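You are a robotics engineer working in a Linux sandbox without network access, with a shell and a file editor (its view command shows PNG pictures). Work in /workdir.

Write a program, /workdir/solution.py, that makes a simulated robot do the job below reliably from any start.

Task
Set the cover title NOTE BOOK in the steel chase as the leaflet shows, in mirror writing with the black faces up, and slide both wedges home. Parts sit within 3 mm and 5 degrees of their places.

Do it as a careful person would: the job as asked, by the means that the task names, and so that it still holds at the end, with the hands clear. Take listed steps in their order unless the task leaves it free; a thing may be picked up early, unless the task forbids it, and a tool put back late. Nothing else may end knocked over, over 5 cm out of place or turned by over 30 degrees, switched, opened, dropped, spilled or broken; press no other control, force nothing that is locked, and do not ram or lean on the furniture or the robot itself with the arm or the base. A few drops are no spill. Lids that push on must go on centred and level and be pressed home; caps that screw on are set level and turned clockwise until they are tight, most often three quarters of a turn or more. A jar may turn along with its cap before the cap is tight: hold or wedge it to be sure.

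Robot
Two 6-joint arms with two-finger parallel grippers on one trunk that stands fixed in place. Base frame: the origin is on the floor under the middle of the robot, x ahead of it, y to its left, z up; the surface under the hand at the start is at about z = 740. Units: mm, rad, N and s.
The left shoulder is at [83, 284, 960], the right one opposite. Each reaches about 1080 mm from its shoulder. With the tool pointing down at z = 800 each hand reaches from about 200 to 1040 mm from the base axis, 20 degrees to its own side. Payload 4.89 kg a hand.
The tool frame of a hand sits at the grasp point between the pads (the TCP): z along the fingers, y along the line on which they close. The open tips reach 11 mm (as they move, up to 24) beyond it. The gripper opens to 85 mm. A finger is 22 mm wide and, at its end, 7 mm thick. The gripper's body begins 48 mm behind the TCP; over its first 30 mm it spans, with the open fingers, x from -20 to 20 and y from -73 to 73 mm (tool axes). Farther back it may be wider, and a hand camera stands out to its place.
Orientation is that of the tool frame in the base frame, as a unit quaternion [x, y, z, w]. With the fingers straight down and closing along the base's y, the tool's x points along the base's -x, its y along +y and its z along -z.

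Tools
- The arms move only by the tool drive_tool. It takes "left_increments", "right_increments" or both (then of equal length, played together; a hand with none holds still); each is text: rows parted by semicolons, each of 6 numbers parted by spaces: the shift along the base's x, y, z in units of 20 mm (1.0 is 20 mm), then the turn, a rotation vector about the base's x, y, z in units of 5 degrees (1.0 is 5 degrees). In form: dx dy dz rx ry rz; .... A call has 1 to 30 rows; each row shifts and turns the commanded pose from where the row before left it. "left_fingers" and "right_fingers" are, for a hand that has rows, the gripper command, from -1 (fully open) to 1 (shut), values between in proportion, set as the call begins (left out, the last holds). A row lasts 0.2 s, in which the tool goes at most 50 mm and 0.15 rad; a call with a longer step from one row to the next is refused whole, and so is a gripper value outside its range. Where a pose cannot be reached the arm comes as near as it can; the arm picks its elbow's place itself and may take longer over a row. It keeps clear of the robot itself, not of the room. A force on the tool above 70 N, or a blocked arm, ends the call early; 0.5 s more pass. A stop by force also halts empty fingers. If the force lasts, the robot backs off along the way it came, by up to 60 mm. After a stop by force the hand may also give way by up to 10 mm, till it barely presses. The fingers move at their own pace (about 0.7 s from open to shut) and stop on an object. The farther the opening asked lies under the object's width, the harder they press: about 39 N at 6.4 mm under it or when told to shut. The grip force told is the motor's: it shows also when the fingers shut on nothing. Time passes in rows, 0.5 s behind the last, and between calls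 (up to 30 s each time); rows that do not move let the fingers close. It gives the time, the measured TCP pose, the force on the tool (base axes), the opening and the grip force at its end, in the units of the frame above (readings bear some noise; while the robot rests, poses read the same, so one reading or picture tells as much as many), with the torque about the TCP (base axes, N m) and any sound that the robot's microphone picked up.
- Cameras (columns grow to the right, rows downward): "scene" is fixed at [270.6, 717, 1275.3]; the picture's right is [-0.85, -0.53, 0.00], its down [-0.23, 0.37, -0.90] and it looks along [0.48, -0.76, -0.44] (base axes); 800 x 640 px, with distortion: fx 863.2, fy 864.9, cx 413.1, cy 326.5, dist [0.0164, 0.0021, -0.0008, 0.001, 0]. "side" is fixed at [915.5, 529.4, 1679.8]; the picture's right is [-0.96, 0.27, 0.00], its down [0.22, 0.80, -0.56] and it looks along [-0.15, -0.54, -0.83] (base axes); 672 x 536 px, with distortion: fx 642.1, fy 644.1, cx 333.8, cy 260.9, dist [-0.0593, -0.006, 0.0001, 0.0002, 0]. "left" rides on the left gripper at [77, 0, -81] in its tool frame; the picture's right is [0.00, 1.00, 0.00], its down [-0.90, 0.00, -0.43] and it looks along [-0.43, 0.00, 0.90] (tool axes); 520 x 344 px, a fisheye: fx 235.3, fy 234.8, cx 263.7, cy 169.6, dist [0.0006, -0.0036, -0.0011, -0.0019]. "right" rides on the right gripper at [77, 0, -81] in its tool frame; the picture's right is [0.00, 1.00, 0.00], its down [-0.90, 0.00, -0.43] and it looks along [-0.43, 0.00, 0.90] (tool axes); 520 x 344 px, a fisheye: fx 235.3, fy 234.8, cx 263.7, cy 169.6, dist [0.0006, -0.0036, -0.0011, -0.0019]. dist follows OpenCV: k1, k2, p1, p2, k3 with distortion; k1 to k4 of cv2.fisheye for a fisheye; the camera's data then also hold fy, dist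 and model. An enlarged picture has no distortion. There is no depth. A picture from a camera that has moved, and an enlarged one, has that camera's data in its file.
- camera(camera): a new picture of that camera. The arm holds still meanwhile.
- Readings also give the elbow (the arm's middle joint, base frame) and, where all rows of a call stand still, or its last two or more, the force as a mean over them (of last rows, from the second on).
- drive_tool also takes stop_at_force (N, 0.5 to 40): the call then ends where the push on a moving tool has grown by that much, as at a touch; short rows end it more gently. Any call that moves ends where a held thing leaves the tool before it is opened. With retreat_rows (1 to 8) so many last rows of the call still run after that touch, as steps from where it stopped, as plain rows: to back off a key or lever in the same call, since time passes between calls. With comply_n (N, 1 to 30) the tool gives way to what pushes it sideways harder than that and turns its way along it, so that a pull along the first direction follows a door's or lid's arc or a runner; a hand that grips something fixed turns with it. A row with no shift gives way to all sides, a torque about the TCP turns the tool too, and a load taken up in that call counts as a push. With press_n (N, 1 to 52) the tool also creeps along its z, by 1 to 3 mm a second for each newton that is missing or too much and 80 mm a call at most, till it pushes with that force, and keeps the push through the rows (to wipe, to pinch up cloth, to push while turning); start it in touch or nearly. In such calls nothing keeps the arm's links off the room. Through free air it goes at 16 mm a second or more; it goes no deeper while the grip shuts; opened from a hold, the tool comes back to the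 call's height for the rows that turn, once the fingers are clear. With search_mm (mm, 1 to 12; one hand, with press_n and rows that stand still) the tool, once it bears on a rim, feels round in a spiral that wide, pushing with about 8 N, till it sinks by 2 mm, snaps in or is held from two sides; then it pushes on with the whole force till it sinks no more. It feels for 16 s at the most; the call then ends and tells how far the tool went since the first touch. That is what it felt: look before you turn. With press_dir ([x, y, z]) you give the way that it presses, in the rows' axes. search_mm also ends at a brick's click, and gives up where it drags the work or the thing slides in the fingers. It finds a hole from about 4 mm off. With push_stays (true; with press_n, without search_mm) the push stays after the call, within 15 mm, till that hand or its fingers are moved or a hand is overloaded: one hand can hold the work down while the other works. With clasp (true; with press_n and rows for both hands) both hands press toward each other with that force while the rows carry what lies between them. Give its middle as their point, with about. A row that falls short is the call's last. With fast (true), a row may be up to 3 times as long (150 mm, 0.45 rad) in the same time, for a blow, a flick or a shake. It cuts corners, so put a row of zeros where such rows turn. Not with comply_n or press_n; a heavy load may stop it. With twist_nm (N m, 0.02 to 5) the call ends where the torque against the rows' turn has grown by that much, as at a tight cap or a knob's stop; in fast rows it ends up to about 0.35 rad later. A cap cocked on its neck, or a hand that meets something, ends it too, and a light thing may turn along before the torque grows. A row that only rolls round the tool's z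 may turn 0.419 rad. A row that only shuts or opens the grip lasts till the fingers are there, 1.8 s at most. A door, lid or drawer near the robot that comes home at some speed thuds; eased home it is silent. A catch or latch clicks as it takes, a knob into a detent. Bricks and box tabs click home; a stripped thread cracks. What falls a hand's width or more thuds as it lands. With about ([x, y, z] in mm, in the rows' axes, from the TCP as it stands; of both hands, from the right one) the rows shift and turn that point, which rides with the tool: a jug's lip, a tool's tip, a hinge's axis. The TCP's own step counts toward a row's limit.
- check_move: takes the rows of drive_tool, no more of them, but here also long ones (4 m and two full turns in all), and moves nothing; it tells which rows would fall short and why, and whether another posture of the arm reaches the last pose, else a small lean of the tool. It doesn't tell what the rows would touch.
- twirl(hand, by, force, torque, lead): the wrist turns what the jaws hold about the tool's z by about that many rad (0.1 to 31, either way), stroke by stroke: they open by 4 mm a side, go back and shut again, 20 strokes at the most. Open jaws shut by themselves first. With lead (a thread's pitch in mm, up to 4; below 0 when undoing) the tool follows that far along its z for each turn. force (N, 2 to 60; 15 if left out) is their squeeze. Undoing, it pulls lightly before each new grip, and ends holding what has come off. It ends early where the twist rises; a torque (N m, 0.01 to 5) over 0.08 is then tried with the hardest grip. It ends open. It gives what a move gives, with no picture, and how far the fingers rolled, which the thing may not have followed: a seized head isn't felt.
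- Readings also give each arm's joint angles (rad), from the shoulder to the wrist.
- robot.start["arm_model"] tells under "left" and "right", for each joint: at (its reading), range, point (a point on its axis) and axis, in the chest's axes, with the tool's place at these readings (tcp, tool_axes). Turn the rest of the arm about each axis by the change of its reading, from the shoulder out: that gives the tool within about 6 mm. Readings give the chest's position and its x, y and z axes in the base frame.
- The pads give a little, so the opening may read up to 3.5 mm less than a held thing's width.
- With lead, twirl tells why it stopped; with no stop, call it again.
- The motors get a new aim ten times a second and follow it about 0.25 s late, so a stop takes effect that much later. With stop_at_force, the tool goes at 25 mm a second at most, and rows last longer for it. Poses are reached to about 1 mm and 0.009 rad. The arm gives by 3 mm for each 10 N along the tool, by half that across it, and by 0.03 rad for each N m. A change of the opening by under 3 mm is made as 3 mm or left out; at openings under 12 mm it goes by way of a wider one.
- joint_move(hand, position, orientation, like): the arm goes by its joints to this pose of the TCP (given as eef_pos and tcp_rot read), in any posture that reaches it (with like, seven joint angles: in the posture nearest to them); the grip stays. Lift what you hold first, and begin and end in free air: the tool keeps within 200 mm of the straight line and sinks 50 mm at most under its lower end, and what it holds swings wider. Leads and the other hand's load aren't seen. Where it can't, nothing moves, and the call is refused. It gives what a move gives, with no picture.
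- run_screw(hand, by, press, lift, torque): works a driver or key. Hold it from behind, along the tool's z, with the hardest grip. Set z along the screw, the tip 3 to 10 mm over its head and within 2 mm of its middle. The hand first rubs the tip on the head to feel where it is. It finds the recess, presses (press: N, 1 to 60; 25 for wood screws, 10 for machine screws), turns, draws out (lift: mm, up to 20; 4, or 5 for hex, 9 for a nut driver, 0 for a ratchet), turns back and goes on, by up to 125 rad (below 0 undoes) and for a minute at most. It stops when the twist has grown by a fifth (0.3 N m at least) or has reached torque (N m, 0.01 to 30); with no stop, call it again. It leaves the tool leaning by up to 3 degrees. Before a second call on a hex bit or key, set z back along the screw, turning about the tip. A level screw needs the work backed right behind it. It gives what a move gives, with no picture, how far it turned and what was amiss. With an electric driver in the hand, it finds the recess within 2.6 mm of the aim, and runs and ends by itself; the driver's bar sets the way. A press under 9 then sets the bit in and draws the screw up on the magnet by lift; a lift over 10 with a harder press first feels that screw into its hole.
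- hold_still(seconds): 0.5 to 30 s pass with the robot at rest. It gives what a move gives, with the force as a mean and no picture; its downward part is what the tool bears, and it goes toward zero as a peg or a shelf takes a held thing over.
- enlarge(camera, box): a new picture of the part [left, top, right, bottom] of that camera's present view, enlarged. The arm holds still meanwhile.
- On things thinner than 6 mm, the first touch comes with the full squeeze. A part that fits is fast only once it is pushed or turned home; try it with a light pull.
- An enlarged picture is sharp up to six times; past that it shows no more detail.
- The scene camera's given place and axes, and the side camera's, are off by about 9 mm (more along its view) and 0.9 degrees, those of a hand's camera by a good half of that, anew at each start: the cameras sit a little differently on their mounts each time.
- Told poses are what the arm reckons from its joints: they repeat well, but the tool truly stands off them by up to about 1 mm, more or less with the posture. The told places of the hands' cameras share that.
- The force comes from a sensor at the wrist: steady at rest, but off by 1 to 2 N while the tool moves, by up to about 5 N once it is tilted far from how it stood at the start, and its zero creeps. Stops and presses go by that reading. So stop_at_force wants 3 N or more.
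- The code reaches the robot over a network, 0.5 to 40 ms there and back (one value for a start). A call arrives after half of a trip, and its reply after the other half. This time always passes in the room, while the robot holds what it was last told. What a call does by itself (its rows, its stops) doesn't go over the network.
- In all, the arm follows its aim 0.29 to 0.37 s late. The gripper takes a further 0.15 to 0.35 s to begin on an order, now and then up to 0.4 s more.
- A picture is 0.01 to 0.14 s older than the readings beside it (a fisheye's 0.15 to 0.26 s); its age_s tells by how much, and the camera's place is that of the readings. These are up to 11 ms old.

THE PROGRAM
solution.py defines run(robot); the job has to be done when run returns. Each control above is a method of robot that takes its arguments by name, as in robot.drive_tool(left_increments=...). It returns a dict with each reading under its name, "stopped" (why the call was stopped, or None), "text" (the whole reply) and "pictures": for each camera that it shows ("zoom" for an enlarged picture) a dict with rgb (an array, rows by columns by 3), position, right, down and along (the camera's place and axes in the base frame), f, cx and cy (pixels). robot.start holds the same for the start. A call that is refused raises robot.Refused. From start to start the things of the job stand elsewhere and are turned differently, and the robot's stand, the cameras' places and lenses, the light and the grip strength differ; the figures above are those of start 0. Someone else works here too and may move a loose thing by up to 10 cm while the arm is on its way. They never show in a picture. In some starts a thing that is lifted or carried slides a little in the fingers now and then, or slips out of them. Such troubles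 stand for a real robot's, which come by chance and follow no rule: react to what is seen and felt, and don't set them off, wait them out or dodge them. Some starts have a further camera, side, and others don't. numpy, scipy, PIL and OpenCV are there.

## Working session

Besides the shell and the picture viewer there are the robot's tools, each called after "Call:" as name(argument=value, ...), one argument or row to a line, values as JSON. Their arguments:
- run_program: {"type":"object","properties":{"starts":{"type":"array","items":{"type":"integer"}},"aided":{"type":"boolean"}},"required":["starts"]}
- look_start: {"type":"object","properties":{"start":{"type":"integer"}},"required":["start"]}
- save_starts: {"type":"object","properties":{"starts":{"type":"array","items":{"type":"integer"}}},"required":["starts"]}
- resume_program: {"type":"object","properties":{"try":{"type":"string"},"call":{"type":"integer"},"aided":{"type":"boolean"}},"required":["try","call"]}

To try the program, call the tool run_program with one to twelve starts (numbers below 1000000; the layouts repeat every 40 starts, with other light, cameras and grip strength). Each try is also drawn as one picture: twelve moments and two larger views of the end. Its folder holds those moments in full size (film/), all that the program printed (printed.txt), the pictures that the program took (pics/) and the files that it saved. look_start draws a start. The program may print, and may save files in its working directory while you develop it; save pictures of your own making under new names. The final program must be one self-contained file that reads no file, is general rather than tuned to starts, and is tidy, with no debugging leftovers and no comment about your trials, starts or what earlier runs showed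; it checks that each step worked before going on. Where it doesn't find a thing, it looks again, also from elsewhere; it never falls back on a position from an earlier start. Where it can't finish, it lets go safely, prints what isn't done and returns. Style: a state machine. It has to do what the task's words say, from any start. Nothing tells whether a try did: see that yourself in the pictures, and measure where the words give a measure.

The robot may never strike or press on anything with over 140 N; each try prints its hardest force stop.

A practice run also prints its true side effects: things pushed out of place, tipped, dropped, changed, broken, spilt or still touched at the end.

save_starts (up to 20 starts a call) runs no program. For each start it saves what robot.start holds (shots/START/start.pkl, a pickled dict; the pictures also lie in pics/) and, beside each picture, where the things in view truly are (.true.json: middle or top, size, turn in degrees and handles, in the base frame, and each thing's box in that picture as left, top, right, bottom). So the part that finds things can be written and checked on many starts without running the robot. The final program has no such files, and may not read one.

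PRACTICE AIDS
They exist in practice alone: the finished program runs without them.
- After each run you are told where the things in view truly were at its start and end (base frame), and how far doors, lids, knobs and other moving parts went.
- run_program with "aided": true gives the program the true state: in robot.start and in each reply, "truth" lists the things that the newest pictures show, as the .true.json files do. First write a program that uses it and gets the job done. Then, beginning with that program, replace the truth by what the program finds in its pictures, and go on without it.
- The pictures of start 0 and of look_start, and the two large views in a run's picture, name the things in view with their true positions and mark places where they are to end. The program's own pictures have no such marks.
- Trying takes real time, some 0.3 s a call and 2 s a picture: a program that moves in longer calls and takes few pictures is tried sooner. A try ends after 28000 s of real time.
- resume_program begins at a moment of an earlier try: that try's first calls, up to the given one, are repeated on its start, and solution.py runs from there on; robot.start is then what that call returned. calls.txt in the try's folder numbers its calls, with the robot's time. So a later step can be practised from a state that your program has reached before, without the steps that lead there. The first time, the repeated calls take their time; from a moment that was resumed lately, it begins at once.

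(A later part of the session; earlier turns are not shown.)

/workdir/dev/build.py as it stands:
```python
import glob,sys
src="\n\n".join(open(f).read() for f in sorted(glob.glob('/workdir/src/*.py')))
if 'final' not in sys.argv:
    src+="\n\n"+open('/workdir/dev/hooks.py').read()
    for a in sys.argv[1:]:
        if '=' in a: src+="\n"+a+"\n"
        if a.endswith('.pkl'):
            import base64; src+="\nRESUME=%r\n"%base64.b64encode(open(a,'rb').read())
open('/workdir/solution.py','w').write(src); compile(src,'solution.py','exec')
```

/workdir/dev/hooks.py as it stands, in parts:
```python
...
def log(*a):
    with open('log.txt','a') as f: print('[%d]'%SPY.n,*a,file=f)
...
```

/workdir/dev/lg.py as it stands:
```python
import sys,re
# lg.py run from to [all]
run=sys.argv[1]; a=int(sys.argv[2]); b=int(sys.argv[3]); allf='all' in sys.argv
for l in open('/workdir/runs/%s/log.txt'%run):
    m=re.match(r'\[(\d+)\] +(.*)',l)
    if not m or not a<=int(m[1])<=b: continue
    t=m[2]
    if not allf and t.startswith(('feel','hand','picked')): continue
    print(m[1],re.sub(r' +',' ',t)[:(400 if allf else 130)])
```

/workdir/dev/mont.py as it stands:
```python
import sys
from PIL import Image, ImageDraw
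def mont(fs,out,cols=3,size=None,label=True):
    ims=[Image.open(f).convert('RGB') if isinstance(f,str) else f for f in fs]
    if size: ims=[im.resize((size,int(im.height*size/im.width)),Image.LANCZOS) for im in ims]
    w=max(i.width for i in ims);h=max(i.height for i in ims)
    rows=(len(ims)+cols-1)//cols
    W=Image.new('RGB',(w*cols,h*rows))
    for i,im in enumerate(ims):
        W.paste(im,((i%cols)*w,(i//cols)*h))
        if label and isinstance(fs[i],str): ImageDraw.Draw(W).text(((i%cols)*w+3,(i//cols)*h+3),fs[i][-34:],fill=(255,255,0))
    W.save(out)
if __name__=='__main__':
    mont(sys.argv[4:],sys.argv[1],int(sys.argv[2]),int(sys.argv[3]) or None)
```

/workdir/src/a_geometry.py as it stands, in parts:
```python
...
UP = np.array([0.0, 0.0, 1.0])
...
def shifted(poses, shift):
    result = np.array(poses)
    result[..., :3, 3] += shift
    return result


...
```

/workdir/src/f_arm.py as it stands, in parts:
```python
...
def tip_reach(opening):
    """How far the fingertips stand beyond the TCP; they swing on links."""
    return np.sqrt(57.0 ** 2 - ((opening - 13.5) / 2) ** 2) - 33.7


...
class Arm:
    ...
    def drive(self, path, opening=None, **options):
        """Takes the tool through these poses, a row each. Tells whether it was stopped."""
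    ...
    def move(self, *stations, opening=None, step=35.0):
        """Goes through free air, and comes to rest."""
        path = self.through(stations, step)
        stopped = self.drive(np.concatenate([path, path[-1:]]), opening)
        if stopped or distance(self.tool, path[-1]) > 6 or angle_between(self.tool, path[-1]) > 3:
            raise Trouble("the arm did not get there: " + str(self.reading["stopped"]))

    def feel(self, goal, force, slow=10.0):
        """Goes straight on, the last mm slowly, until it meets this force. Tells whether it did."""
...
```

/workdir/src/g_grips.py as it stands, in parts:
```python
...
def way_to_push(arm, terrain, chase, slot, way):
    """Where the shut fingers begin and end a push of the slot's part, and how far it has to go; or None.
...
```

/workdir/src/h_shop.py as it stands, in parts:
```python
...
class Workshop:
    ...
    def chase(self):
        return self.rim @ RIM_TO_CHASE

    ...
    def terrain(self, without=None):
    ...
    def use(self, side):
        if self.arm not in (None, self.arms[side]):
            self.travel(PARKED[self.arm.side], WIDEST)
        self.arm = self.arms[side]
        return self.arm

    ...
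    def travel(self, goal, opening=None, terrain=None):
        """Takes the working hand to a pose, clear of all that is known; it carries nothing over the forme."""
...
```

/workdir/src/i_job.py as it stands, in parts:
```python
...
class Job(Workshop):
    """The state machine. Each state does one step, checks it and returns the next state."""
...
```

Call:
run_program(
  starts=[0,25,16,29,27,21],
  aided=true,
)

```text
start 0: the program ran to its end; ended at 1411 s after 677 calls; force stops 0; side effects: none; picture: runs/014_start0/film.png
truly, at the start (base frame, mm): steel chase middle [745.0, -159.0, 761.0], turned 76.0 degrees; long beech bar middle [942.0, -414.0, 759.0], turned -126.0 degrees; short beech block middle [602.0, 18.0, 759.0], turned 113.0 degrees; lead spacer middle [582.0, 215.0, 749.0], turned 80.0 degrees; brass letter e middle [954.0, 164.0, 749.0], turned -64.0 degrees; brass letter t middle [740.0, 212.0, 764.0], turned 137.0 degrees; brass letter o middle [754.0, 262.0, 764.0], turned 32.0 degrees; brass letter n middle [679.0, 168.0, 764.0], turned 118.0 degrees; lead spacer middle [859.0, 170.0, 761.0], turned -90.0 degrees; brass letter k middle [802.0, -12.0, 764.0], turned 8.0 degrees; brass letter o middle [719.0, 48.0, 764.0], turned -177.0 degrees; brass letter o middle [615.0, 263.0, 764.0], turned -25.0 degrees; brass letter b middle [805.0, 252.0, 764.0], turned 117.0 degrees; brass line rule middle [821.0, -360.0, 764.0], turned -90.0 degrees; short tapered stick middle [579.0, -257.0, 755.0], turned -60.0 degrees; long tapered stick middle [760.0, -360.0, 761.0], turned -90.0 degrees
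truly, at the end (base frame, mm): steel chase middle [745.0, -159.0, 761.0], turned 76.0 degrees; long beech bar middle [803.0, -155.0, 768.0], turned -104.0 degrees; short beech block middle [778.0, -95.0, 768.0], turned -104.0 degrees; lead spacer middle [756.0, -114.0, 768.0], turned 76.0 degrees; brass letter e middle [784.0, -138.0, 771.0], turned -104.0 degrees; brass letter t middle [779.0, -157.0, 771.0], turned -104.0 degrees; brass letter o middle [745.0, -155.0, 771.0], turned 76.0 degrees; brass letter n middle [768.0, -201.0, 771.0], turned 76.0 degrees; lead spacer middle [788.0, -122.0, 768.0], turned -104.0 degrees; brass letter k middle [751.0, -133.0, 771.0], turned -104.0 degrees; brass letter o middle [774.0, -177.0, 771.0], turned -104.0 degrees; brass letter o middle [740.0, -176.0, 771.0], turned 76.0 degrees; brass letter b middle [735.0, -196.0, 771.0], turned -104.0 degrees; brass line rule middle [762.0, -158.0, 771.0], turned -104.0 degrees; short tapered stick middle [756.0, -222.0, 768.0], turned -104.0 degrees; long tapered stick middle [717.0, -132.0, 768.0], turned -104.0 degrees
The forme is set and locked.

start 25: the program ran to its end; ended at 1502 s after 681 calls; force stops 0; side effects: none; picture: runs/014_start25/film.png
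truly, at the start (base frame, mm): steel chase middle [631.0, -70.0, 761.0], turned -90.0 degrees; long beech bar middle [764.0, -390.0, 761.0], turned 96.0 degrees; short beech block middle [501.0, -191.0, 758.0], turned -51.0 degrees; lead spacer middle [490.0, 278.0, 748.0], turned 71.0 degrees; brass letter e middle [810.0, 220.0, 764.0], turned 25.0 degrees; brass letter t middle [621.0, -202.0, 764.0], turned 156.0 degrees; brass letter o middle [701.0, 199.0, 764.0], turned 75.0 degrees; brass letter n middle [572.0, 278.0, 764.0], turned -39.0 degrees; lead spacer middle [757.0, 235.0, 761.0], turned -7.0 degrees; brass letter k middle [793.0, 40.0, 764.0], turned -12.0 degrees; brass letter o middle [752.0, 305.0, 764.0], turned 24.0 degrees; brass letter o middle [492.0, 141.0, 752.0], turned 1.0 degrees; brass letter b middle [768.0, 160.0, 764.0], turned 179.0 degrees; brass line rule middle [860.0, -382.0, 744.0], turned 75.0 degrees; short tapered stick middle [514.0, -335.0, 761.0], turned -1.0 degrees; long tapered stick middle [621.0, -317.0, 761.0], turned 158.0 degrees
truly, at the end (base frame, mm): steel chase middle [631.0, -70.0, 761.0], turned -90.0 degrees; long beech bar middle [686.0, -51.0, 768.0], turned -90.0 degrees; short beech block middle [647.0, 0.0, 768.0], turned -90.0 degrees; lead spacer middle [630.0, -23.0, 768.0], turned -90.0 degrees; brass letter e middle [664.0, -40.0, 771.0], turned -90.0 degrees; brass letter t middle [664.0, -59.0, 771.0], turned -90.0 degrees; brass letter o middle [630.0, -66.0, 771.0], turned 90.0 degrees; brass letter n middle [664.0, -105.0, 771.0], turned 90.0 degrees; lead spacer middle [664.0, -23.0, 768.0], turned -90.0 degrees; brass letter k middle [630.0, -43.0, 771.0], turned -90.0 degrees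; brass letter o middle [630.0, -88.0, 771.0], turned -90.0 degrees; brass letter o middle [664.0, -81.0, 771.0], turned 90.0 degrees; brass letter b middle [630.0, -109.0, 771.0], turned -90.0 degrees; brass line rule middle [647.0, -65.0, 771.0], turned -90.0 degrees; short tapered stick middle [657.0, -129.0, 768.0], turned -90.0 degrees; long tapered stick middle [597.0, -51.0, 768.0], turned -90.0 degrees
The forme is set and locked.

start 16: the program ran to its end; ended at 1443 s after 685 calls; force stops 0; side effects: none; picture: runs/014_start16/film.png
truly, at the start (base frame, mm): steel chase middle [831.0, -120.0, 761.0], turned -90.0 degrees; long beech bar middle [937.0, -422.0, 761.0], turned 94.0 degrees; short beech block middle [720.0, -278.0, 761.0], turned 139.0 degrees; lead spacer middle [676.0, -5.0, 749.0], turned -54.0 degrees; brass letter e middle [856.0, 263.0, 764.0], turned -48.0 degrees; brass letter t middle [960.0, 111.0, 764.0], turned -17.0 degrees; brass letter o middle [915.0, 107.0, 764.0], turned 34.0 degrees; brass letter n middle [739.0, 253.0, 764.0], turned -54.0 degrees; lead spacer middle [916.0, 261.0, 761.0], turned 148.0 degrees; brass letter k middle [1010.0, -25.0, 764.0], turned 55.0 degrees; brass letter o middle [1001.0, 160.0, 764.0], turned 155.0 degrees; brass letter o middle [717.0, 56.0, 764.0], turned -122.0 degrees; brass letter b middle [856.0, 90.0, 764.0], turned 96.0 degrees; brass line rule middle [858.0, -449.0, 764.0], turned 178.0 degrees; short tapered stick middle [732.0, -451.0, 761.0], turned -172.0 degrees; long tapered stick middle [860.0, -360.0, 761.0], turned -90.0 degrees
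truly, at the end (base frame, mm): steel chase middle [831.0, -120.0, 761.0], turned -90.0 degrees; long beech bar middle [886.0, -101.0, 768.0], turned 90.0 degrees; short beech block middle [847.0, -50.0, 768.0], turned 90.0 degrees; lead spacer middle [863.0, -73.0, 768.0], turned 90.0 degrees; brass letter e middle [863.0, -90.0, 771.0], turned -90.0 degrees; brass letter t middle [863.0, -109.0, 771.0], turned -90.0 degrees; brass letter o middle [830.0, -116.0, 771.0], turned -90.0 degrees; brass letter n middle [863.0, -155.0, 771.0], turned -90.0 degrees; lead spacer middle [830.0, -73.0, 768.0], turned -90.0 degrees; brass letter k middle [830.0, -93.0, 771.0], turned -90.0 degrees; brass letter o middle [830.0, -138.0, 771.0], turned -90.0 degrees; brass letter o middle [863.0, -131.0, 771.0], turned -90.0 degrees; brass letter b middle [830.0, -159.0, 771.0], turned -90.0 degrees; brass line rule middle [847.0, -116.0, 771.0], turned -90.0 degrees; short tapered stick middle [857.0, -179.0, 768.0], turned -90.0 degrees; long tapered stick middle [797.0, -101.0, 768.0], turned -90.0 degrees
The forme is set and locked.

start 29: the program ran to its end; ended at 1246 s after 590 calls; force stops 0; side effects: none; picture: runs/014_start29/film.png
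truly, at the start (base frame, mm): steel chase middle [681.0, -220.0, 761.0], turned -90.0 degrees; long beech bar middle [865.0, -497.0, 761.0], turned -171.0 degrees; short beech block middle [536.0, -489.0, 755.0], turned -153.0 degrees; lead spacer middle [582.0, 59.0, 761.0], turned -86.0 degrees; brass letter e middle [786.0, 145.0, 764.0], turned -17.0 degrees; brass letter t middle [696.0, 146.0, 764.0], turned 162.0 degrees; brass letter o middle [810.0, 89.0, 764.0], turned 143.0 degrees; brass letter n middle [535.0, -76.0, 752.0], turned -53.0 degrees; lead spacer middle [707.0, -27.0, 761.0], turned -5.0 degrees; brass letter k middle [868.0, -91.0, 764.0], turned 82.0 degrees; brass letter o middle [743.0, 106.0, 764.0], turned -123.0 degrees; brass letter o middle [588.0, 117.0, 764.0], turned -91.0 degrees; brass letter b middle [791.0, 31.0, 764.0], turned 116.0 degrees; brass line rule middle [771.0, -460.0, 764.0], turned -90.0 degrees; short tapered stick middle [532.0, -205.0, 744.0], turned -79.0 degrees; long tapered stick middle [685.0, -553.0, 761.0], turned -159.0 degrees
truly, at the end (base frame, mm): steel chase middle [681.0, -220.0, 761.0], turned -90.0 degrees; long beech bar middle [736.0, -201.0, 768.0], turned -90.0 degrees; short beech block middle [697.0, -149.0, 768.0], turned 90.0 degrees; lead spacer middle [680.0, -173.0, 768.0], turned 90.0 degrees; brass letter e middle [714.0, -190.0, 771.0], turned -90.0 degrees; brass letter t middle [714.0, -209.0, 771.0], turned -90.0 degrees; brass letter o middle [714.0, -230.0, 771.0], turned 90.0 degrees; brass letter n middle [714.0, -255.0, 771.0], turned -90.0 degrees; lead spacer middle [714.0, -173.0, 768.0], turned -90.0 degrees; brass letter k middle [680.0, -193.0, 771.0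], turned -90.0 degrees; brass letter o middle [680.0, -216.0, 771.0], turned 90.0 degrees; brass letter o middle [680.0, -238.0, 771.0], turned -90.0 degrees; brass letter b middle [680.0, -258.0, 771.0], turned -90.0 degrees; brass line rule middle [697.0, -215.0, 771.0], turned 90.0 degrees; short tapered stick middle [707.0, -278.0, 768.0], turned -90.0 degrees; long tapered stick middle [647.0, -201.0, 768.0], turned -90.0 degrees
The forme is set and locked.

start 27: the program ran to its end; ended at 1186 s after 583 calls; force stops 0; side effects: none; picture: runs/014_start27/film.png
truly, at the start (base frame, mm): steel chase middle [631.0, -170.0, 761.0], turned -90.0 degrees; long beech bar middle [820.0, -459.0, 761.0], turned 32.0 degrees; short beech block middle [488.0, -245.0, 755.0], turned -4.0 degrees; lead spacer middle [472.0, 131.0, 749.0], turned 133.0 degrees; brass letter e middle [766.0, 190.0, 764.0], turned -164.0 degrees; brass letter t middle [640.0, 199.0, 764.0], turned 45.0 degrees; brass letter o middle [701.0, 199.0, 764.0], turned -82.0 degrees; brass letter n middle [473.0, -9.0, 752.0], turned -46.0 degrees; lead spacer middle [631.0, 49.0, 761.0], turned 148.0 degrees; brass letter k middle [787.0, -51.0, 764.0], turned 115.0 degrees; brass letter o middle [771.0, 122.0, 764.0], turned 129.0 degrees; brass letter o middle [485.0, 177.0, 751.0], turned 169.0 degrees; brass letter b middle [634.0, 122.0, 764.0], turned 98.0 degrees; brass line rule middle [721.0, -410.0, 764.0], turned -90.0 degrees; short tapered stick middle [509.0, -413.0, 761.0], turned 134.0 degrees; long tapered stick middle [661.0, -410.0, 761.0], turned -90.0 degrees
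truly, at the end (base frame, mm): steel chase middle [631.0, -170.0, 761.0], turned -90.0 degrees; long beech bar middle [686.0, -151.0, 768.0], turned 90.0 degrees; short beech block middle [647.0, -100.0, 768.0], turned 90.0 degrees; lead spacer middle [630.0, -123.0, 768.0], turned 90.0 degrees; brass letter e middle [663.0, -140.0, 771.0], turned -90.0 degrees; brass letter t middle [663.0, -159.0, 771.0], turned -90.0 degrees; brass letter o middle [630.0, -166.0, 771.0], turned -90.0 degrees; brass letter n middle [663.0, -205.0, 771.0], turned -90.0 degrees; lead spacer middle [663.0, -123.0, 768.0], turned 90.0 degrees; brass letter k middle [630.0, -143.0, 771.0], turned -90.0 degrees; brass letter o middle [663.0, -181.0, 771.0], turned 90.0 degrees; brass letter o middle [630.0, -188.0, 771.0], turned 90.0 degrees; brass letter b middle [630.0, -209.0, 771.0], turned -90.0 degrees; brass line rule middle [647.0, -166.0, 771.0], turned -90.0 degrees; short tapered stick middle [657.0, -229.0, 768.0], turned -90.0 degrees; long tapered stick middle [597.0, -151.0, 768.0], turned -90.0 degrees
The forme is set and locked.

start 21: the program ran to its end; ended at 1065 s after 532 calls; force stops 0; side effects: none; picture: runs/014_start21/film.png
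truly, at the start (base frame, mm): steel chase middle [731.0, -270.0, 761.0], turned -90.0 degrees; long beech bar middle [841.0, -590.0, 761.0], turned -74.0 degrees; short beech block middle [578.0, -371.0, 749.0], turned 44.0 degrees; lead spacer middle [680.0, -82.0, 761.0], turned 61.0 degrees; brass letter e middle [768.0, 123.0, 764.0], turned 12.0 degrees; brass letter t middle [719.0, -127.0, 764.0], turned -133.0 degrees; brass letter o middle [818.0, 127.0, 764.0], turned 39.0 degrees; brass letter n middle [590.0, -53.0, 753.0], turned 110.0 degrees; lead spacer middle [913.0, -10.0, 761.0], turned -123.0 degrees; brass letter k middle [776.0, -132.0, 764.0], turned -47.0 degrees; brass letter o middle [861.0, -41.0, 764.0], turned 7.0 degrees; brass letter o middle [659.0, 116.0, 764.0], turned 118.0 degrees; brass letter b middle [846.0, 73.0, 764.0], turned -54.0 degrees; brass line rule middle [792.0, -493.0, 764.0], turned 12.0 degrees; short tapered stick middle [618.0, -484.0, 761.0], turned -13.0 degrees; long tapered stick middle [745.0, -413.0, 761.0], turned 172.0 degrees
truly, at the end (base frame, mm): steel chase middle [731.0, -270.0, 761.0], turned -90.0 degrees; long beech bar middle [786.0, -251.0, 768.0], turned -90.0 degrees; short beech block middle [747.0, -200.0, 768.0], turned 90.0 degrees; lead spacer middle [764.0, -223.0, 768.0], turned 90.0 degrees; brass letter e middle [764.0, -240.0, 771.0], turned -90.0 degrees; brass letter t middle [764.0, -259.0, 771.0], turned -90.0 degrees; brass letter o middle [730.0, -288.0, 771.0], turned -90.0 degrees; brass letter n middle [764.0, -305.0, 771.0], turned 90.0 degrees; lead spacer middle [730.0, -223.0, 768.0], turned -90.0 degrees; brass letter k middle [730.0, -243.0, 771.0], turned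 -90.0 degrees; brass letter o middle [764.0, -281.0, 771.0], turned 90.0 degrees; brass letter o middle [730.0, -266.0, 771.0], turned -90.0 degrees; brass letter b middle [730.0, -309.0, 771.0], turned -90.0 degrees; brass line rule middle [747.0, -265.0, 771.0], turned 90.0 degrees; short tapered stick middle [757.0, -329.0, 768.0], turned -90.0 degrees; long tapered stick middle [697.0, -251.0, 768.0], turned -90.0 degrees
Not done: wedge
```

```bash
cd /workdir && for s in 0 25 16 29 27 21; do echo "== $s"; grep -E "TROUBLE|NOT at|ADOPT|DRAG|SLID|trial|SURVEY|END|CRASH|rim " runs/014_start$s/log.txt | cut -c1-120; grep "at wedge" runs/014_start$s/log.txt | tail -2; done
```

```text
== 0
[49] SURVEY [ 609. -541. 931. 301.] level 752.1 18
[101] TROUBLE in pick : the fingers did not close on the part
[231]    SLID [-3.  0.4 -5.3] [ 0. -24.5  0.4] | T e d[-1.8 -0.1 4.4] yaw-0.6 tilt 0
[619]    NOT at wedge r0.77 [41.8 -4. ] -7.6deg 
[641]    (trial)
[649]    rim does not stay
[662]    NOT at wedge r0.75 [-2.3 -0.1] 0.0deg 
[677] END calls 677 pics 152 sim 1410.8 real 1188 cpu 143 troubles 1
[676]    at wedge r0.85 [-1.8 -0.2] 0.0deg 
[676]    at wedge r0.99 [-0.6 -2.6] 0.0deg 
== 25
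[48] SURVEY [ 511. -491. 831. 351.] level 753.2 18
[119] TROUBLE in pick : the fingers did not close on the part
[134]    rim does not stay
[321]    (trial)
[323]    (trial)
[325]    (trial)
[327]    (trial)
[341]    (trial)
[343]    (trial)
[345]    (trial)
[548]    rim does not stay
[604]    rim does not stay
[624]    NOT at wedge r0.62 [42.2 -6.3] -5.2deg 
[639] TROUBLE in lower : the part did not land where it should
[641] TROUBLE in carry : the part slipped out of the fingers
[656]    rim does not stay
[670]    NOT at wedge r0.61 [-1.9 0.7] 0.0deg 
[672]    rim moved [ 1.8 -0.5] 0.2
[678]    rim moved [-1.3 0.7] 0.2
[678]    NOT at wedge r0.61 [-1.8 0.6] 0.0deg 
[681] END calls 681 pics 157 sim 1502.0 real 1313 cpu 211 troubles 3
[678]    at wedge r1.00 [-0.3 -2.7] 0.0deg 
[680]    at wedge r1.00 [-2. -0.1] 0.0deg 
== 16
[49] SURVEY [ 711. -541. 1033. 301.] level 753.0 19
[522]    (trial)
[612]    NOT at wedge r0.73 [41.8 -4.6] -6.5deg 
[614]    NOT at wedge r0.60 [41.8 -4.6] -6.5deg 
[624]    (trial)
[626]    (trial)
[628]    (trial)
[628]    ADOPTED
[685] END calls 685 pics 151 sim 1443.0 real 1197 cpu 137 troubles 0
[684]    at wedge r0.74 [-1.6 -0.1] 0.0deg 
[684]    at wedge r1.00 [-0.6 -2.6] 0.0deg 
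== 29
[49] SURVEY [ 559. -641. 881. 203.] level 753.1 18
[103] TROUBLE in pick : the part slipped out of the fingers
[299] TROUBLE in pick : the part slipped out of the fingers
[409] TROUBLE in pick : the part slipped out of the fingers
[425] TROUBLE in carry : the part slipped out of the fingers
[559]    NOT at wedge r0.70 [42.6 -4.6] -5.3deg 
[581]    NOT at wedge r0.78 [-2.1 -0.1] 0.0deg 
[590] END calls 590 pics 130 sim 1245.5 real 1068 cpu 115 troubles 4
[589]    at wedge r0.81 [-1.4 -0.2] 0.0deg 
[589]    at wedge r1.00 [-0.6 -1.8] 0.0deg 
== 27
[48] SURVEY [ 509. -593. 833. 251.] level 752.9 17
[386] TROUBLE in pick : the part slipped out of the fingers
[522]    NOT at wedge r0.67 [41.1 -4.6] -6.4deg 
[524]    NOT at wedge r0.64 [41.1 -4.6] -6.4deg 
[534]    (trial)
[536]    ADOPTED
[538]    NOT at wedge r0.62 [-1.7 -0. ] -0.9deg 
[546]    NOT at wedge r0.60 [-2.7 -0.2] 0.0deg 
[580]    NOT at wedge r0.59 [-1.9 0. ] 0.0deg 
[583] END calls 583 pics 133 sim 1186.4 real 1054 cpu 115 troubles 1
[580]    at wedge r0.99 [-0.2 -1.5] 0.0deg 
[582]    at wedge r0.68 [-1.8 -0.3] 0.0deg 
== 21
[49] SURVEY [ 609. -691. 933. 153.] level 753.0 19
[499]    NOT at wedge r0.72 [46.8 -6.6] -5.3deg 
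[521]    NOT at wedge r0.70 [-1.7 0. ] 0.0deg 
[523]    rim moved [ 0.7 -1.1] 0.1
[529]    NOT at wedge r0.72 [-1.8 -0. ] 0.0deg 
[532] END calls 532 pics 118 sim 1065.3 real 932 cpu 98 troubles 0
[529]    at wedge r1.00 [-0.4 -3.4] 0.0deg 
[531]    at wedge r1.00 [-1.9 0.1] 0.0deg 
```

```bash
cd /workdir && python3 - <<'EOF'
import glob,sys
sys.path.insert(0,'dev')
from mont import mont
fs=[sorted(glob.glob('runs/014_start%d/d*_check.jpg'%s),key=lambda f:int(f.split('/d')[-1].split('_')[0]))[-1] for s in (0,25,16,29,27,21)]
mont(fs,'/tmp/a.png',3,480)
EOF
```

```text
(no output)
```

View /tmp/a.png

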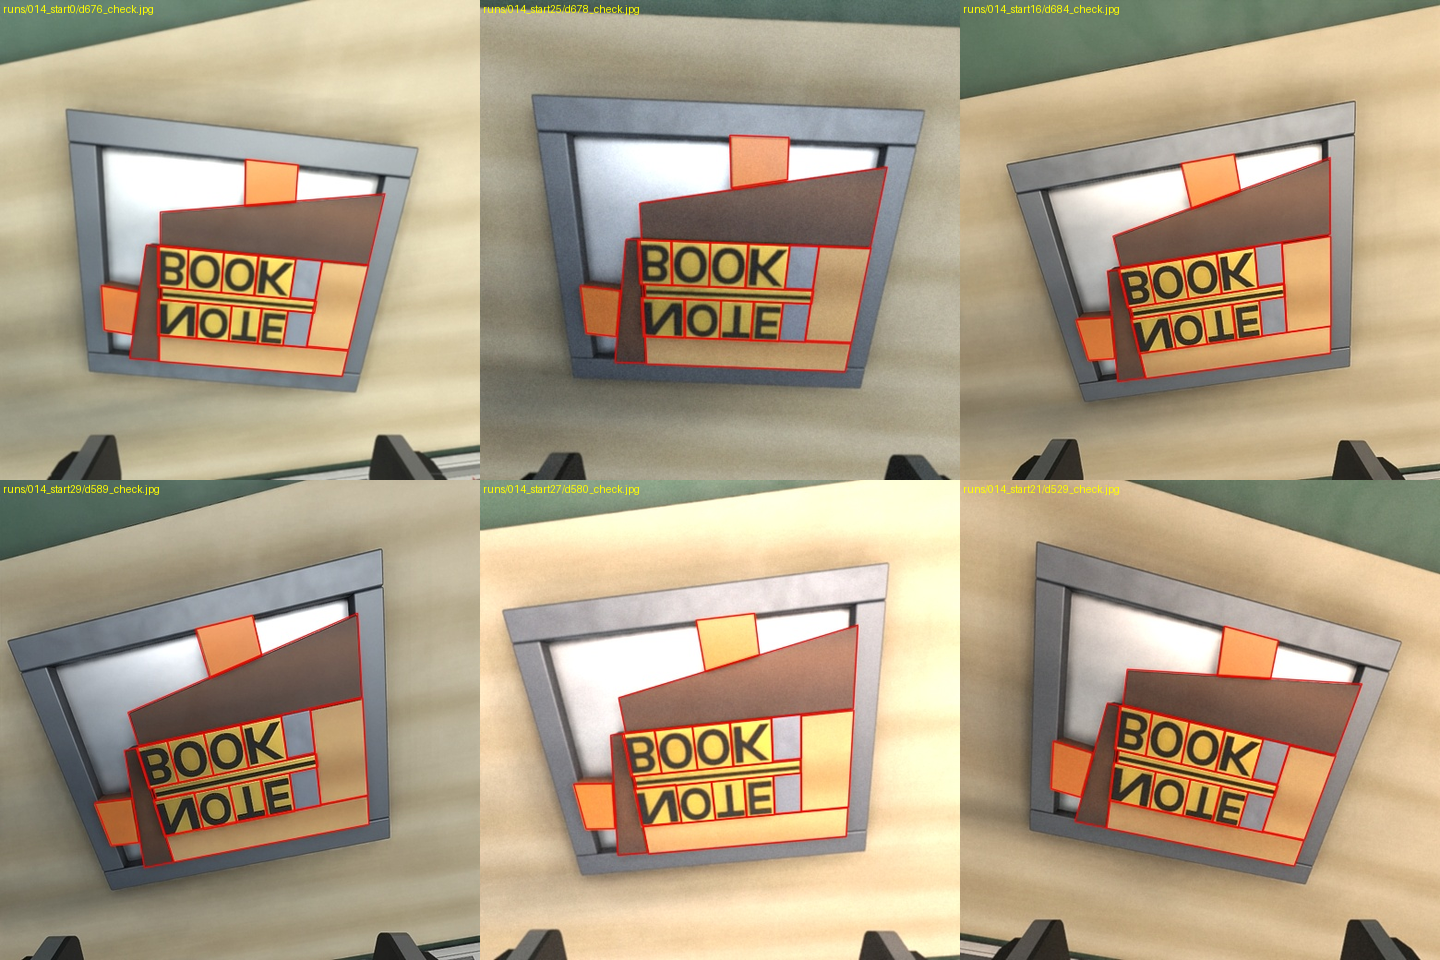

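```bash
cd /workdir
python3 dev/lg.py 014_start21 478 533 all | grep -v " at [A-Zbsrl]" | cut -c1-110; ls runs/014_start21/state4[6-9]*; cat > dev/x_wedge.py <<'EOF'
_push=Job.push
def push(self):
    arm,(slot,way)=self.use('right'),self.shove
    if not slot.is_wedge: return _push(self)
    plan=way_to_push(arm,self.terrain(without=slot),self.chase,slot,way)
    if plan is None or not plan[2] or slot.stirred: return _push(self)
    slot.pushes+=1; slot.stirred=True
    start,end,_=plan; d=self.chase[:3,:3]@way
    rise=UP*(self.chase[2,3]+36+tip_reach(0)-start[2,3])
    self.travel(shifted(start,rise),0); arm.feel(start,5,slow=3)
    arm.move(shifted(end,-3*d),step=3); f0=np.array(arm.reading['right_wrist_force'])
    for i in range(22):
        arm.drive([shifted(arm.tool,0.5*d)]*3)
        f=-(np.array(arm.reading['right_wrist_force'])-f0)@d
        log('   W beyond %.2f force %.1f'%((arm.tool-end)[:3,3]@d,f))
        if f>11: break
    slot.stops.append(tuple(way))
    back=shifted(arm.tool,-3*d); arm.move(back,shifted(back,rise),step=12)
    return self.check
Job.push=push
EOF
```

```text
479 feel 6 free left 0.1 of 33.1
481 picked 30.0
483 hand 
485 feel 4 touch left 9.0 of 47.5
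489 feel 5 free left -0.2 of 21.1
490 feel 9.0 free left -0.3 of 22.9
491 push wedge u 0
493 at wedge r0.99 [46.8 -6.6] -5.3deg 
495 feel 5 free left 0.1 of 33.0
496 feel 9.0 touch left 6.8 of 59.2
497 push wedge u 1
499 NOT at wedge r0.72 [46.8 -6.6] -5.3deg 
501 at wedge r1.00 [-1.7 0. ] 0.0deg 
501 CHOOSE 16 wedge [ 863.2 -147.4 765. ] e 1
505 rec 2 r wedge r0.89 [ 862.7 -147.2 763. ] yaw -21 face 0 tilt 180 low 753.0 
505 plan right face None merit 2.65 w 30.0 open 44 lean 0 tip [ 0. -1.9 6. ]
507 feel 6 free left -0.3 of 33.5
509 picked 30.0
511 hand 
513 feel 4 touch left 8.9 of 47.3
517 feel 5 free left 0.9 of 21.2
518 feel 9.0 free left 0.4 of 23.2
519 push wedge v 0
521 NOT at wedge r0.70 [-1.7 0. ] 0.0deg 
521 at wedge r1.00 [-3.7 37.8] 0.0deg 
523 rim moved [ 0.7 -1.1] 0.1
523 at wedge r1.00 [-1.8 -0. ] 0.0deg 
525 feel 5 free left 0.1 of 33.1
526 feel 9.0 touch left 6.0 of 49.5
527 push wedge v 1
529 NOT at wedge r0.72 [-1.8 -0. ] 0.0deg 
529 at wedge r1.00 [-0.4 -3.4] 0.0deg 
531 at wedge r1.00 [-1.9 0.1] 0.0deg 
532 END calls 532 pics 118 sim 1065.3 real 932 cpu 98 troubles 0
runs/014_start21/state473.pkl
```

```bash
cd /workdir && python3 dev/build.py runs/014_start21/state473.pkl VERBOSE=2 KEEP=True && cat dev/x_wedge.py >> solution.py
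```

```text
(no output)
```

Call:
resume_program(
  try="014_start21",
  call=473,
  aided=true,
)

```text
start 21: the program ran to its end; ended at 1075 s after 73 calls; force stops 0; side effects: none; picture: runs/015_start21/film.png
truly, at the start (base frame, mm): steel chase middle [731.0, -270.0, 761.0], turned -90.0 degrees; long beech bar middle [841.0, -590.0, 761.0], turned -74.0 degrees; short beech block middle [578.0, -371.0, 749.0], turned 44.0 degrees; lead spacer middle [680.0, -82.0, 761.0], turned 61.0 degrees; brass letter e middle [768.0, 123.0, 764.0], turned 12.0 degrees; brass letter t middle [719.0, -127.0, 764.0], turned -133.0 degrees; brass letter o middle [818.0, 127.0, 764.0], turned 39.0 degrees; brass letter n middle [590.0, -53.0, 753.0], turned 110.0 degrees; lead spacer middle [913.0, -10.0, 761.0], turned -123.0 degrees; brass letter k middle [776.0, -132.0, 764.0], turned -47.0 degrees; brass letter o middle [861.0, -41.0, 764.0], turned 7.0 degrees; brass letter o middle [659.0, 116.0, 764.0], turned 118.0 degrees; brass letter b middle [846.0, 73.0, 764.0], turned -54.0 degrees; brass line rule middle [792.0, -493.0, 764.0], turned 12.0 degrees; short tapered stick middle [618.0, -484.0, 761.0], turned -13.0 degrees; long tapered stick middle [745.0, -413.0, 761.0], turned 172.0 degrees
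truly, at the end (base frame, mm): steel chase middle [731.0, -270.0, 761.0], turned -90.0 degrees; long beech bar middle [786.0, -251.0, 768.0], turned -90.0 degrees; short beech block middle [747.0, -200.0, 768.0], turned 90.0 degrees; lead spacer middle [764.0, -223.0, 768.0], turned 90.0 degrees; brass letter e middle [764.0, -240.0, 771.0], turned -90.0 degrees; brass letter t middle [764.0, -259.0, 771.0], turned -90.0 degrees; brass letter o middle [730.0, -288.0, 771.0], turned -90.0 degrees; brass letter n middle [764.0, -305.0, 771.0], turned 90.0 degrees; lead spacer middle [730.0, -223.0, 768.0], turned -90.0 degrees; brass letter k middle [730.0, -243.0, 771.0], turned -90.0 degrees; brass letter o middle [764.0, -281.0, 771.0], turned 90.0 degrees; brass letter o middle [730.0, -266.0, 771.0], turned -90.0 degrees; brass letter b middle [730.0, -308.0, 771.0], turned -90.0 degrees; brass line rule middle [747.0, -265.0, 771.0], turned 90.0 degrees; short tapered stick middle [757.0, -329.0, 768.0], turned -90.0 degrees; long tapered stick middle [697.0, -251.0, 768.0], turned -90.0 degrees
Not done: wedge
```

```bash
cd /workdir && grep -E " W |at wedge" runs/015_start21/log.txt | sed 's/ *W beyond//; s/ force//' | tr '\n' ';' | cut -c1-1800; ls /workdir /workdir/dev; ls /tmp/*.png | head -30
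```

```text
[20]    at wedge r1.00 [47. -6.] -5.8deg ;[24] -3.58 0.0;[25] -3.48 1.1;[26] -2.28 0.7;[27] -2.28 0.8;[28] -2.28 0.7;[29] -1.58 1.5;[30] -1.58 1.7;[31] -0.78 1.7;[32] -0.48 1.6;[33] 0.42 1.7;[34] 0.42 1.6;[35] 1.22 2.1;[36] 1.52 2.5;[37] 1.62 3.0;[38] 1.62 3.2;[39] 1.82 5.1;[40] 1.92 6.3;[41] 2.02 8.2;[42] 2.12 8.2;[43] 2.22 8.7;[44] 2.42 10.5;[45] 2.52 10.4;[48]    NOT at wedge r0.71 [47. -6.] -5.8deg ;[50]    at wedge r1.00 [-3.1 0.6] 0.0deg ;[70]    NOT at wedge r0.70 [-3.1 0.6] 0.0deg ;[70]    at wedge r1.00 [-0.1 -1.3] 0.0deg ;[72]    at wedge r1.00 [-3.  0.2] 0.0deg ;
/workdir:
data
dev
pics
runs
shots
solution.py
src
start0

/workdir/dev:
base.py
build.py
chroma.py
collect.py
data.py
exp1.py
exp2.py
hooks.py
leaf.png
lg.py
lib.py
lstat.py
m.png
m1.png
m2.png
mont.py
pic.py
rect.py
sub.py
summ.py
t_check.py
t_hand.py
t_num.py
t_over.py
t_rec.py
t_site.py
t_stock.py
t_wedge.py
vt.py
x_wedge.py
/tmp/a.png
```

```bash
cd /workdir && python3 -c "
from PIL import Image
for f in ('dev/leaf.png','runs/015_start21/film.png'): print(Image.open(f).size)
"; cat dev/rect.py | head -24; ls runs/015_start21/film runs/00[3-6]_start0/pics | head -70 | tr '\n' ' '
```

```text
(1560, 1040)
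(1280, 1000)
import cv2,numpy as np
im=cv2.imread('runs/006_start0/pics/003_zoom.png')
s=520/780
src=np.float32([[528,624],[112,628],[115,298.5],[523,296.5]])*s
K=7
dst=np.float32([[0,0],[202,0],[202,162],[0,162]])*K+30
H=cv2.getPerspectiveTransform(src-0.5,dst)
o=cv2.warpPerspective(im,H,(202*K+60,162*K+60),flags=cv2.INTER_CUBIC)
o=np.clip(o.astype(float)*1.5,0,255).astype(np.uint8)
g=cv2.cvtColor(o,cv2.COLOR_BGR2GRAY).astype(float)
def mins(p,name):
    from scipy.signal import find_peaks
    pk,_=find_peaks(-p,prominence=6)
    print(name,np.round((pk-30)/K-16,1))
for y in (26,40,60,85,100,120,141):
    mins(g[30+y*K-3:30+y*K+4].mean(0),'row %d'%(y-16))
for x in (20,30,55,80,100,140,155,180):
    mins(g[:,30+x*K-3:30+x*K+4].mean(1),'col %d'%(x-16))
for x in range(0,171,10):
    cv2.line(o,(30+(x+16)*K,30+12*K),(30+(x+16)*K,30+16*K),(0,255,255),1); cv2.putText(o,str(x),(20+(x+16)*K,30+10*K),0,0.5,(0,255,255))
for y in range(0,131,10):
    cv2.line(o,(30+12*K,30+(y+16)*K),(30+16*K,30+(y+16)*K),(0,255,255),1); cv2.putText(o,str(y),(30+6*K,35+(y+16)*K),0,0.5,(0,255,255))
cv2.imwrite('dev/m.png',o)
runs/003_start0/pics: 000_left.json 000_left.png 000_right.json 000_right.png 000_scene.json 000_scene.png 000_side.json 000_side.png 001_zoom.json 001_zoom.png 002_zoom.json 002_zoom.png 004_right.json 004_right.png 005_zoom.json 005_zoom.png  runs/004_start0/pics: 000_left.json 000_left.png 000_right.json 000_right.png 000_scene.json 000_scene.png 000_side.json 000_side.png 002_right.json 002_right.png 003_zoom.json 003_zoom.png 004_zoom.json 004_zoom.png 005_zoom.json 005_zoom.png 006_zoom.json 006_zoom.png 007_zoom.json 007_zoom.png 008_zoom.json 008_zoom.png  runs/005_start0/pics: 000_left.json 000_left.png 000_right.json 000_right.png 000_scene.json 000_scene.png 000_side.json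 000_side.png 002_right.json 002_right.png 003_zoom.json 003_zoom.png 004_zoom.json 004_zoom.png 005_zoom.json 005_zoom.png 007_right.json 007_right.png 008_zoom.json 008_zoom.png 011_right.json 011_right.png 012_zoom.json 012_zoom.png  runs/006_start0/pics: 000_left.json 
```

View /workdir/dev/leaf.png

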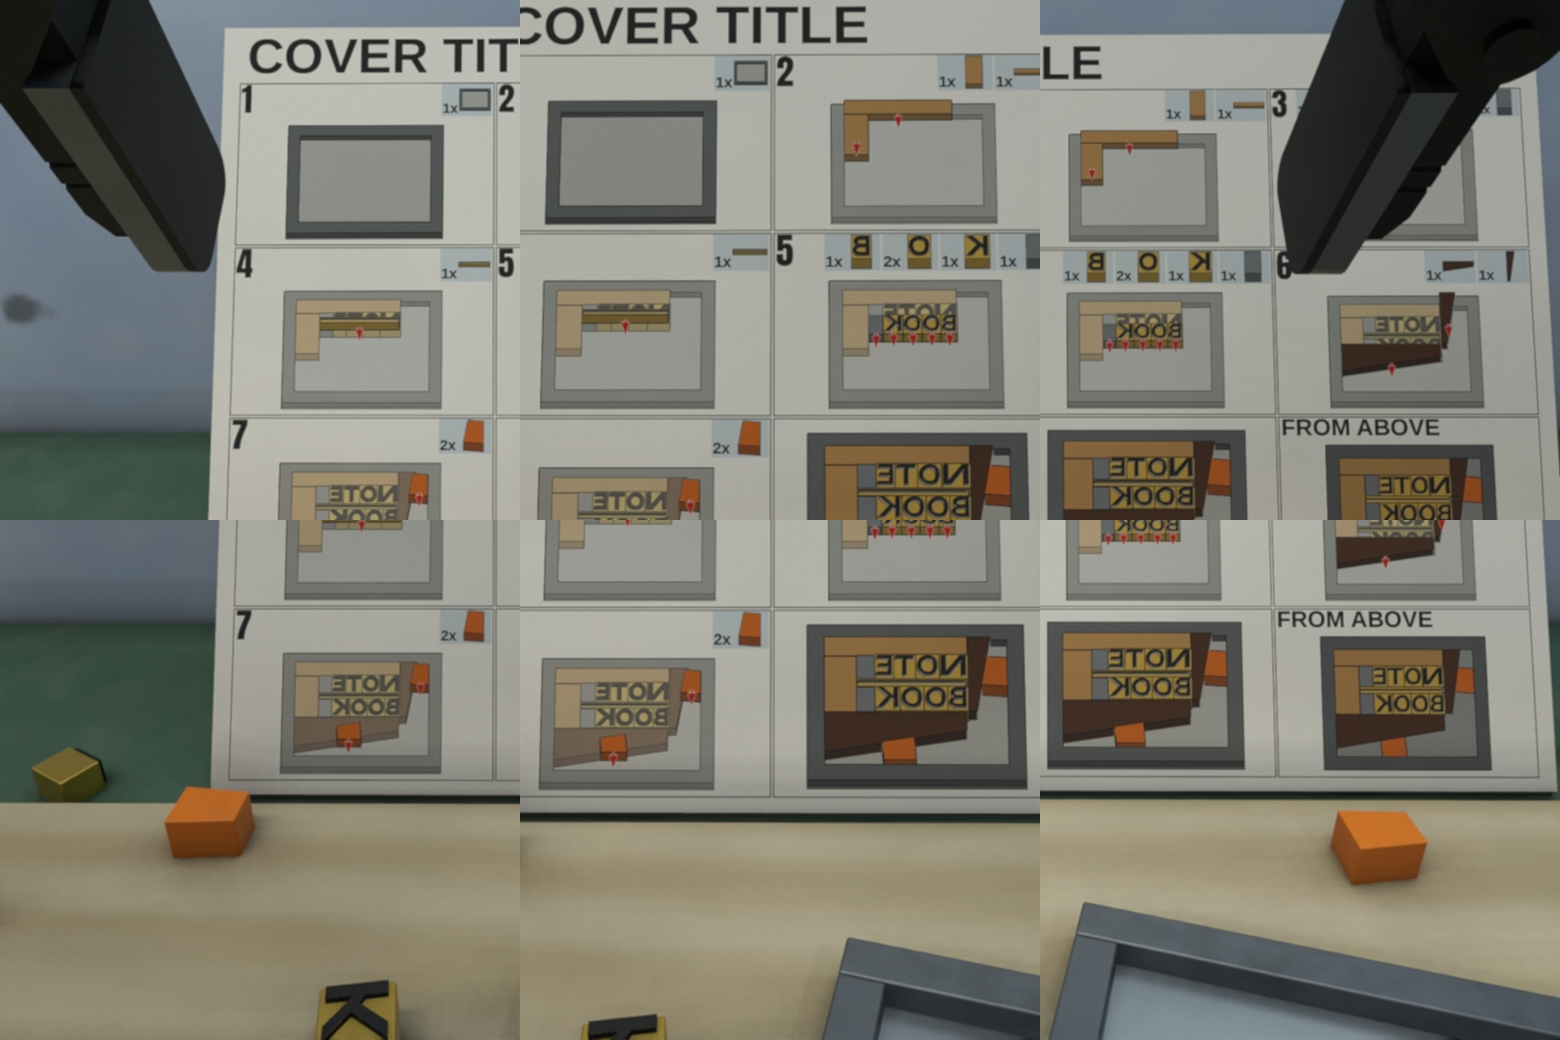

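```bash
cd /workdir && python3 - <<'EOF'
import cv2,numpy as np,glob
im=cv2.imread('runs/006_start0/pics/003_zoom.png')
s=520/780; K=8; M=40
src=np.float32([[528,624],[112,628],[115,298.5],[523,296.5]])*s-0.5
dst=np.float32([[0,0],[202,0],[202,162],[0,162]])*K+M
def warp(H): return cv2.warpPerspective(im,H,(202*K+2*M,162*K+2*M),flags=cv2.INTER_CUBIC).astype(float)
H=cv2.getPerspectiveTransform(src,dst)
def edge(p):  # half-level crossing
    a,b=p[:8].mean(),p[-8:].mean(); return ((p-b)/(a-b)).clip(0,1).sum()-0.5
for it in range(3):
    g=warp(H).mean(2); h,w=g.shape; L=[]
    for side in range(4):
        pts=[]
        for t in np.linspace(.1,.9,15):
            if side in(0,2):
                x=int(M+202*K*t); y0=(0 if side==0 else h-2*M)+M-24; pts.append((x,y0+edge(g[y0:y0+48,x-8:x+8].mean(1))))
            else:
                y=int(M+162*K*t); x0=(w-2*M if side==1 else 0)+M-24; pts.append((x0+edge(g[y-8:y+8,x0:x0+48].mean(0)),y))
        vx,vy,x,y=cv2.fitLine(np.float32(pts),cv2.DIST_L2,0,.01,.01).ravel(); L.append(np.array([vy,-vx,vx*y-vy*x]))
    c=[np.cross(L[i-1],L[i]) for i in range(4)]; c=np.float32([p[:2]/p[2] for p in c])
    H=cv2.getPerspectiveTransform(c,dst)@H
o=warp(H); b,g,r=o.transpose(2,0,1)
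mm=lambda p:(p-M)/K-16; px=lambda u:int((u+16)*K+M)
red=r-b
for v in (118,122,126): p=red[px(v)-3:px(v)+4].mean(0); print('wedge1 v',v,[round(mm(px(u-4)+edge(p[px(u-4):px(u+4)])),2) for u in (54.5,84.5)])
for u in (156,160,165): p=red[:,px(u)-3:px(u)+4].mean(1); print('wedge2 u',u,[round(mm(px(v-4)+edge(p[px(v-4):px(v+4)])),2) for v in (22.5,52.5)])
G=o.mean(2)
for u in (10,30,100,125): p=G[:,px(u)-2:px(u)+3].mean(1); v0=119.5-u/6; print('long stick lower edge u',u,round(mm(px(v0-3)+edge(p[px(v0-3):px(v0+3)])),2),end='; ')
for v in (8,16,60,72): p=G[px(v)-2:px(v)+3].mean(0); u0=154.3-v/6; print('short v',v,round(mm(px(u0-3)+edge(p[px(u0-3):px(u0+3)])),2),end='; ')
print()
for name,p,c in(('foot',G[:,px(120):px(160)].mean(1),130),('right',G[px(70):px(120)].mean(0),170),('bar top',red[:,px(20):px(120)].mean(1),0),('block left',red[px(5):px(70)].mean(0),0),('bar end',red[px(4):px(16)].mean(0),133),('block foot',red[:,px(5):px(25)].mean(1),78)): print(name,round(mm(px(c-3)+edge(p[px(c-3):px(c+3)])),2),end='; ')
cv2.imwrite('/tmp/a.png',cv2.resize(np.clip(o*1.5,0,255).astype(np.uint8),None,fx=.45,fy=.45,interpolation=cv2.INTER_AREA))
EOF
```

```text
wedge1 v 118 [np.float64(54.49), np.float64(83.56)]
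wedge1 v 122 [np.float64(54.79), np.float64(83.91)]
wedge1 v 126 [np.float64(55.09), np.float64(84.22)]
wedge2 u 156 [np.float64(22.9), np.float64(51.99)]
wedge2 u 160 [np.float64(23.29), np.float64(52.39)]
wedge2 u 165 [np.float64(23.67), np.float64(52.78)]
long stick lower edge u 10 118.51; long stick lower edge u 30 115.15; long stick lower edge u 100 103.6; long stick lower edge u 125 99.46; short v 8 153.58; short v 16 152.3; short v 60 144.84; short v 72 142.88; 
foot 128.78; right 168.75; bar top 0.52; block left 0.58; bar end 132.12; block foot 77.88; 
```

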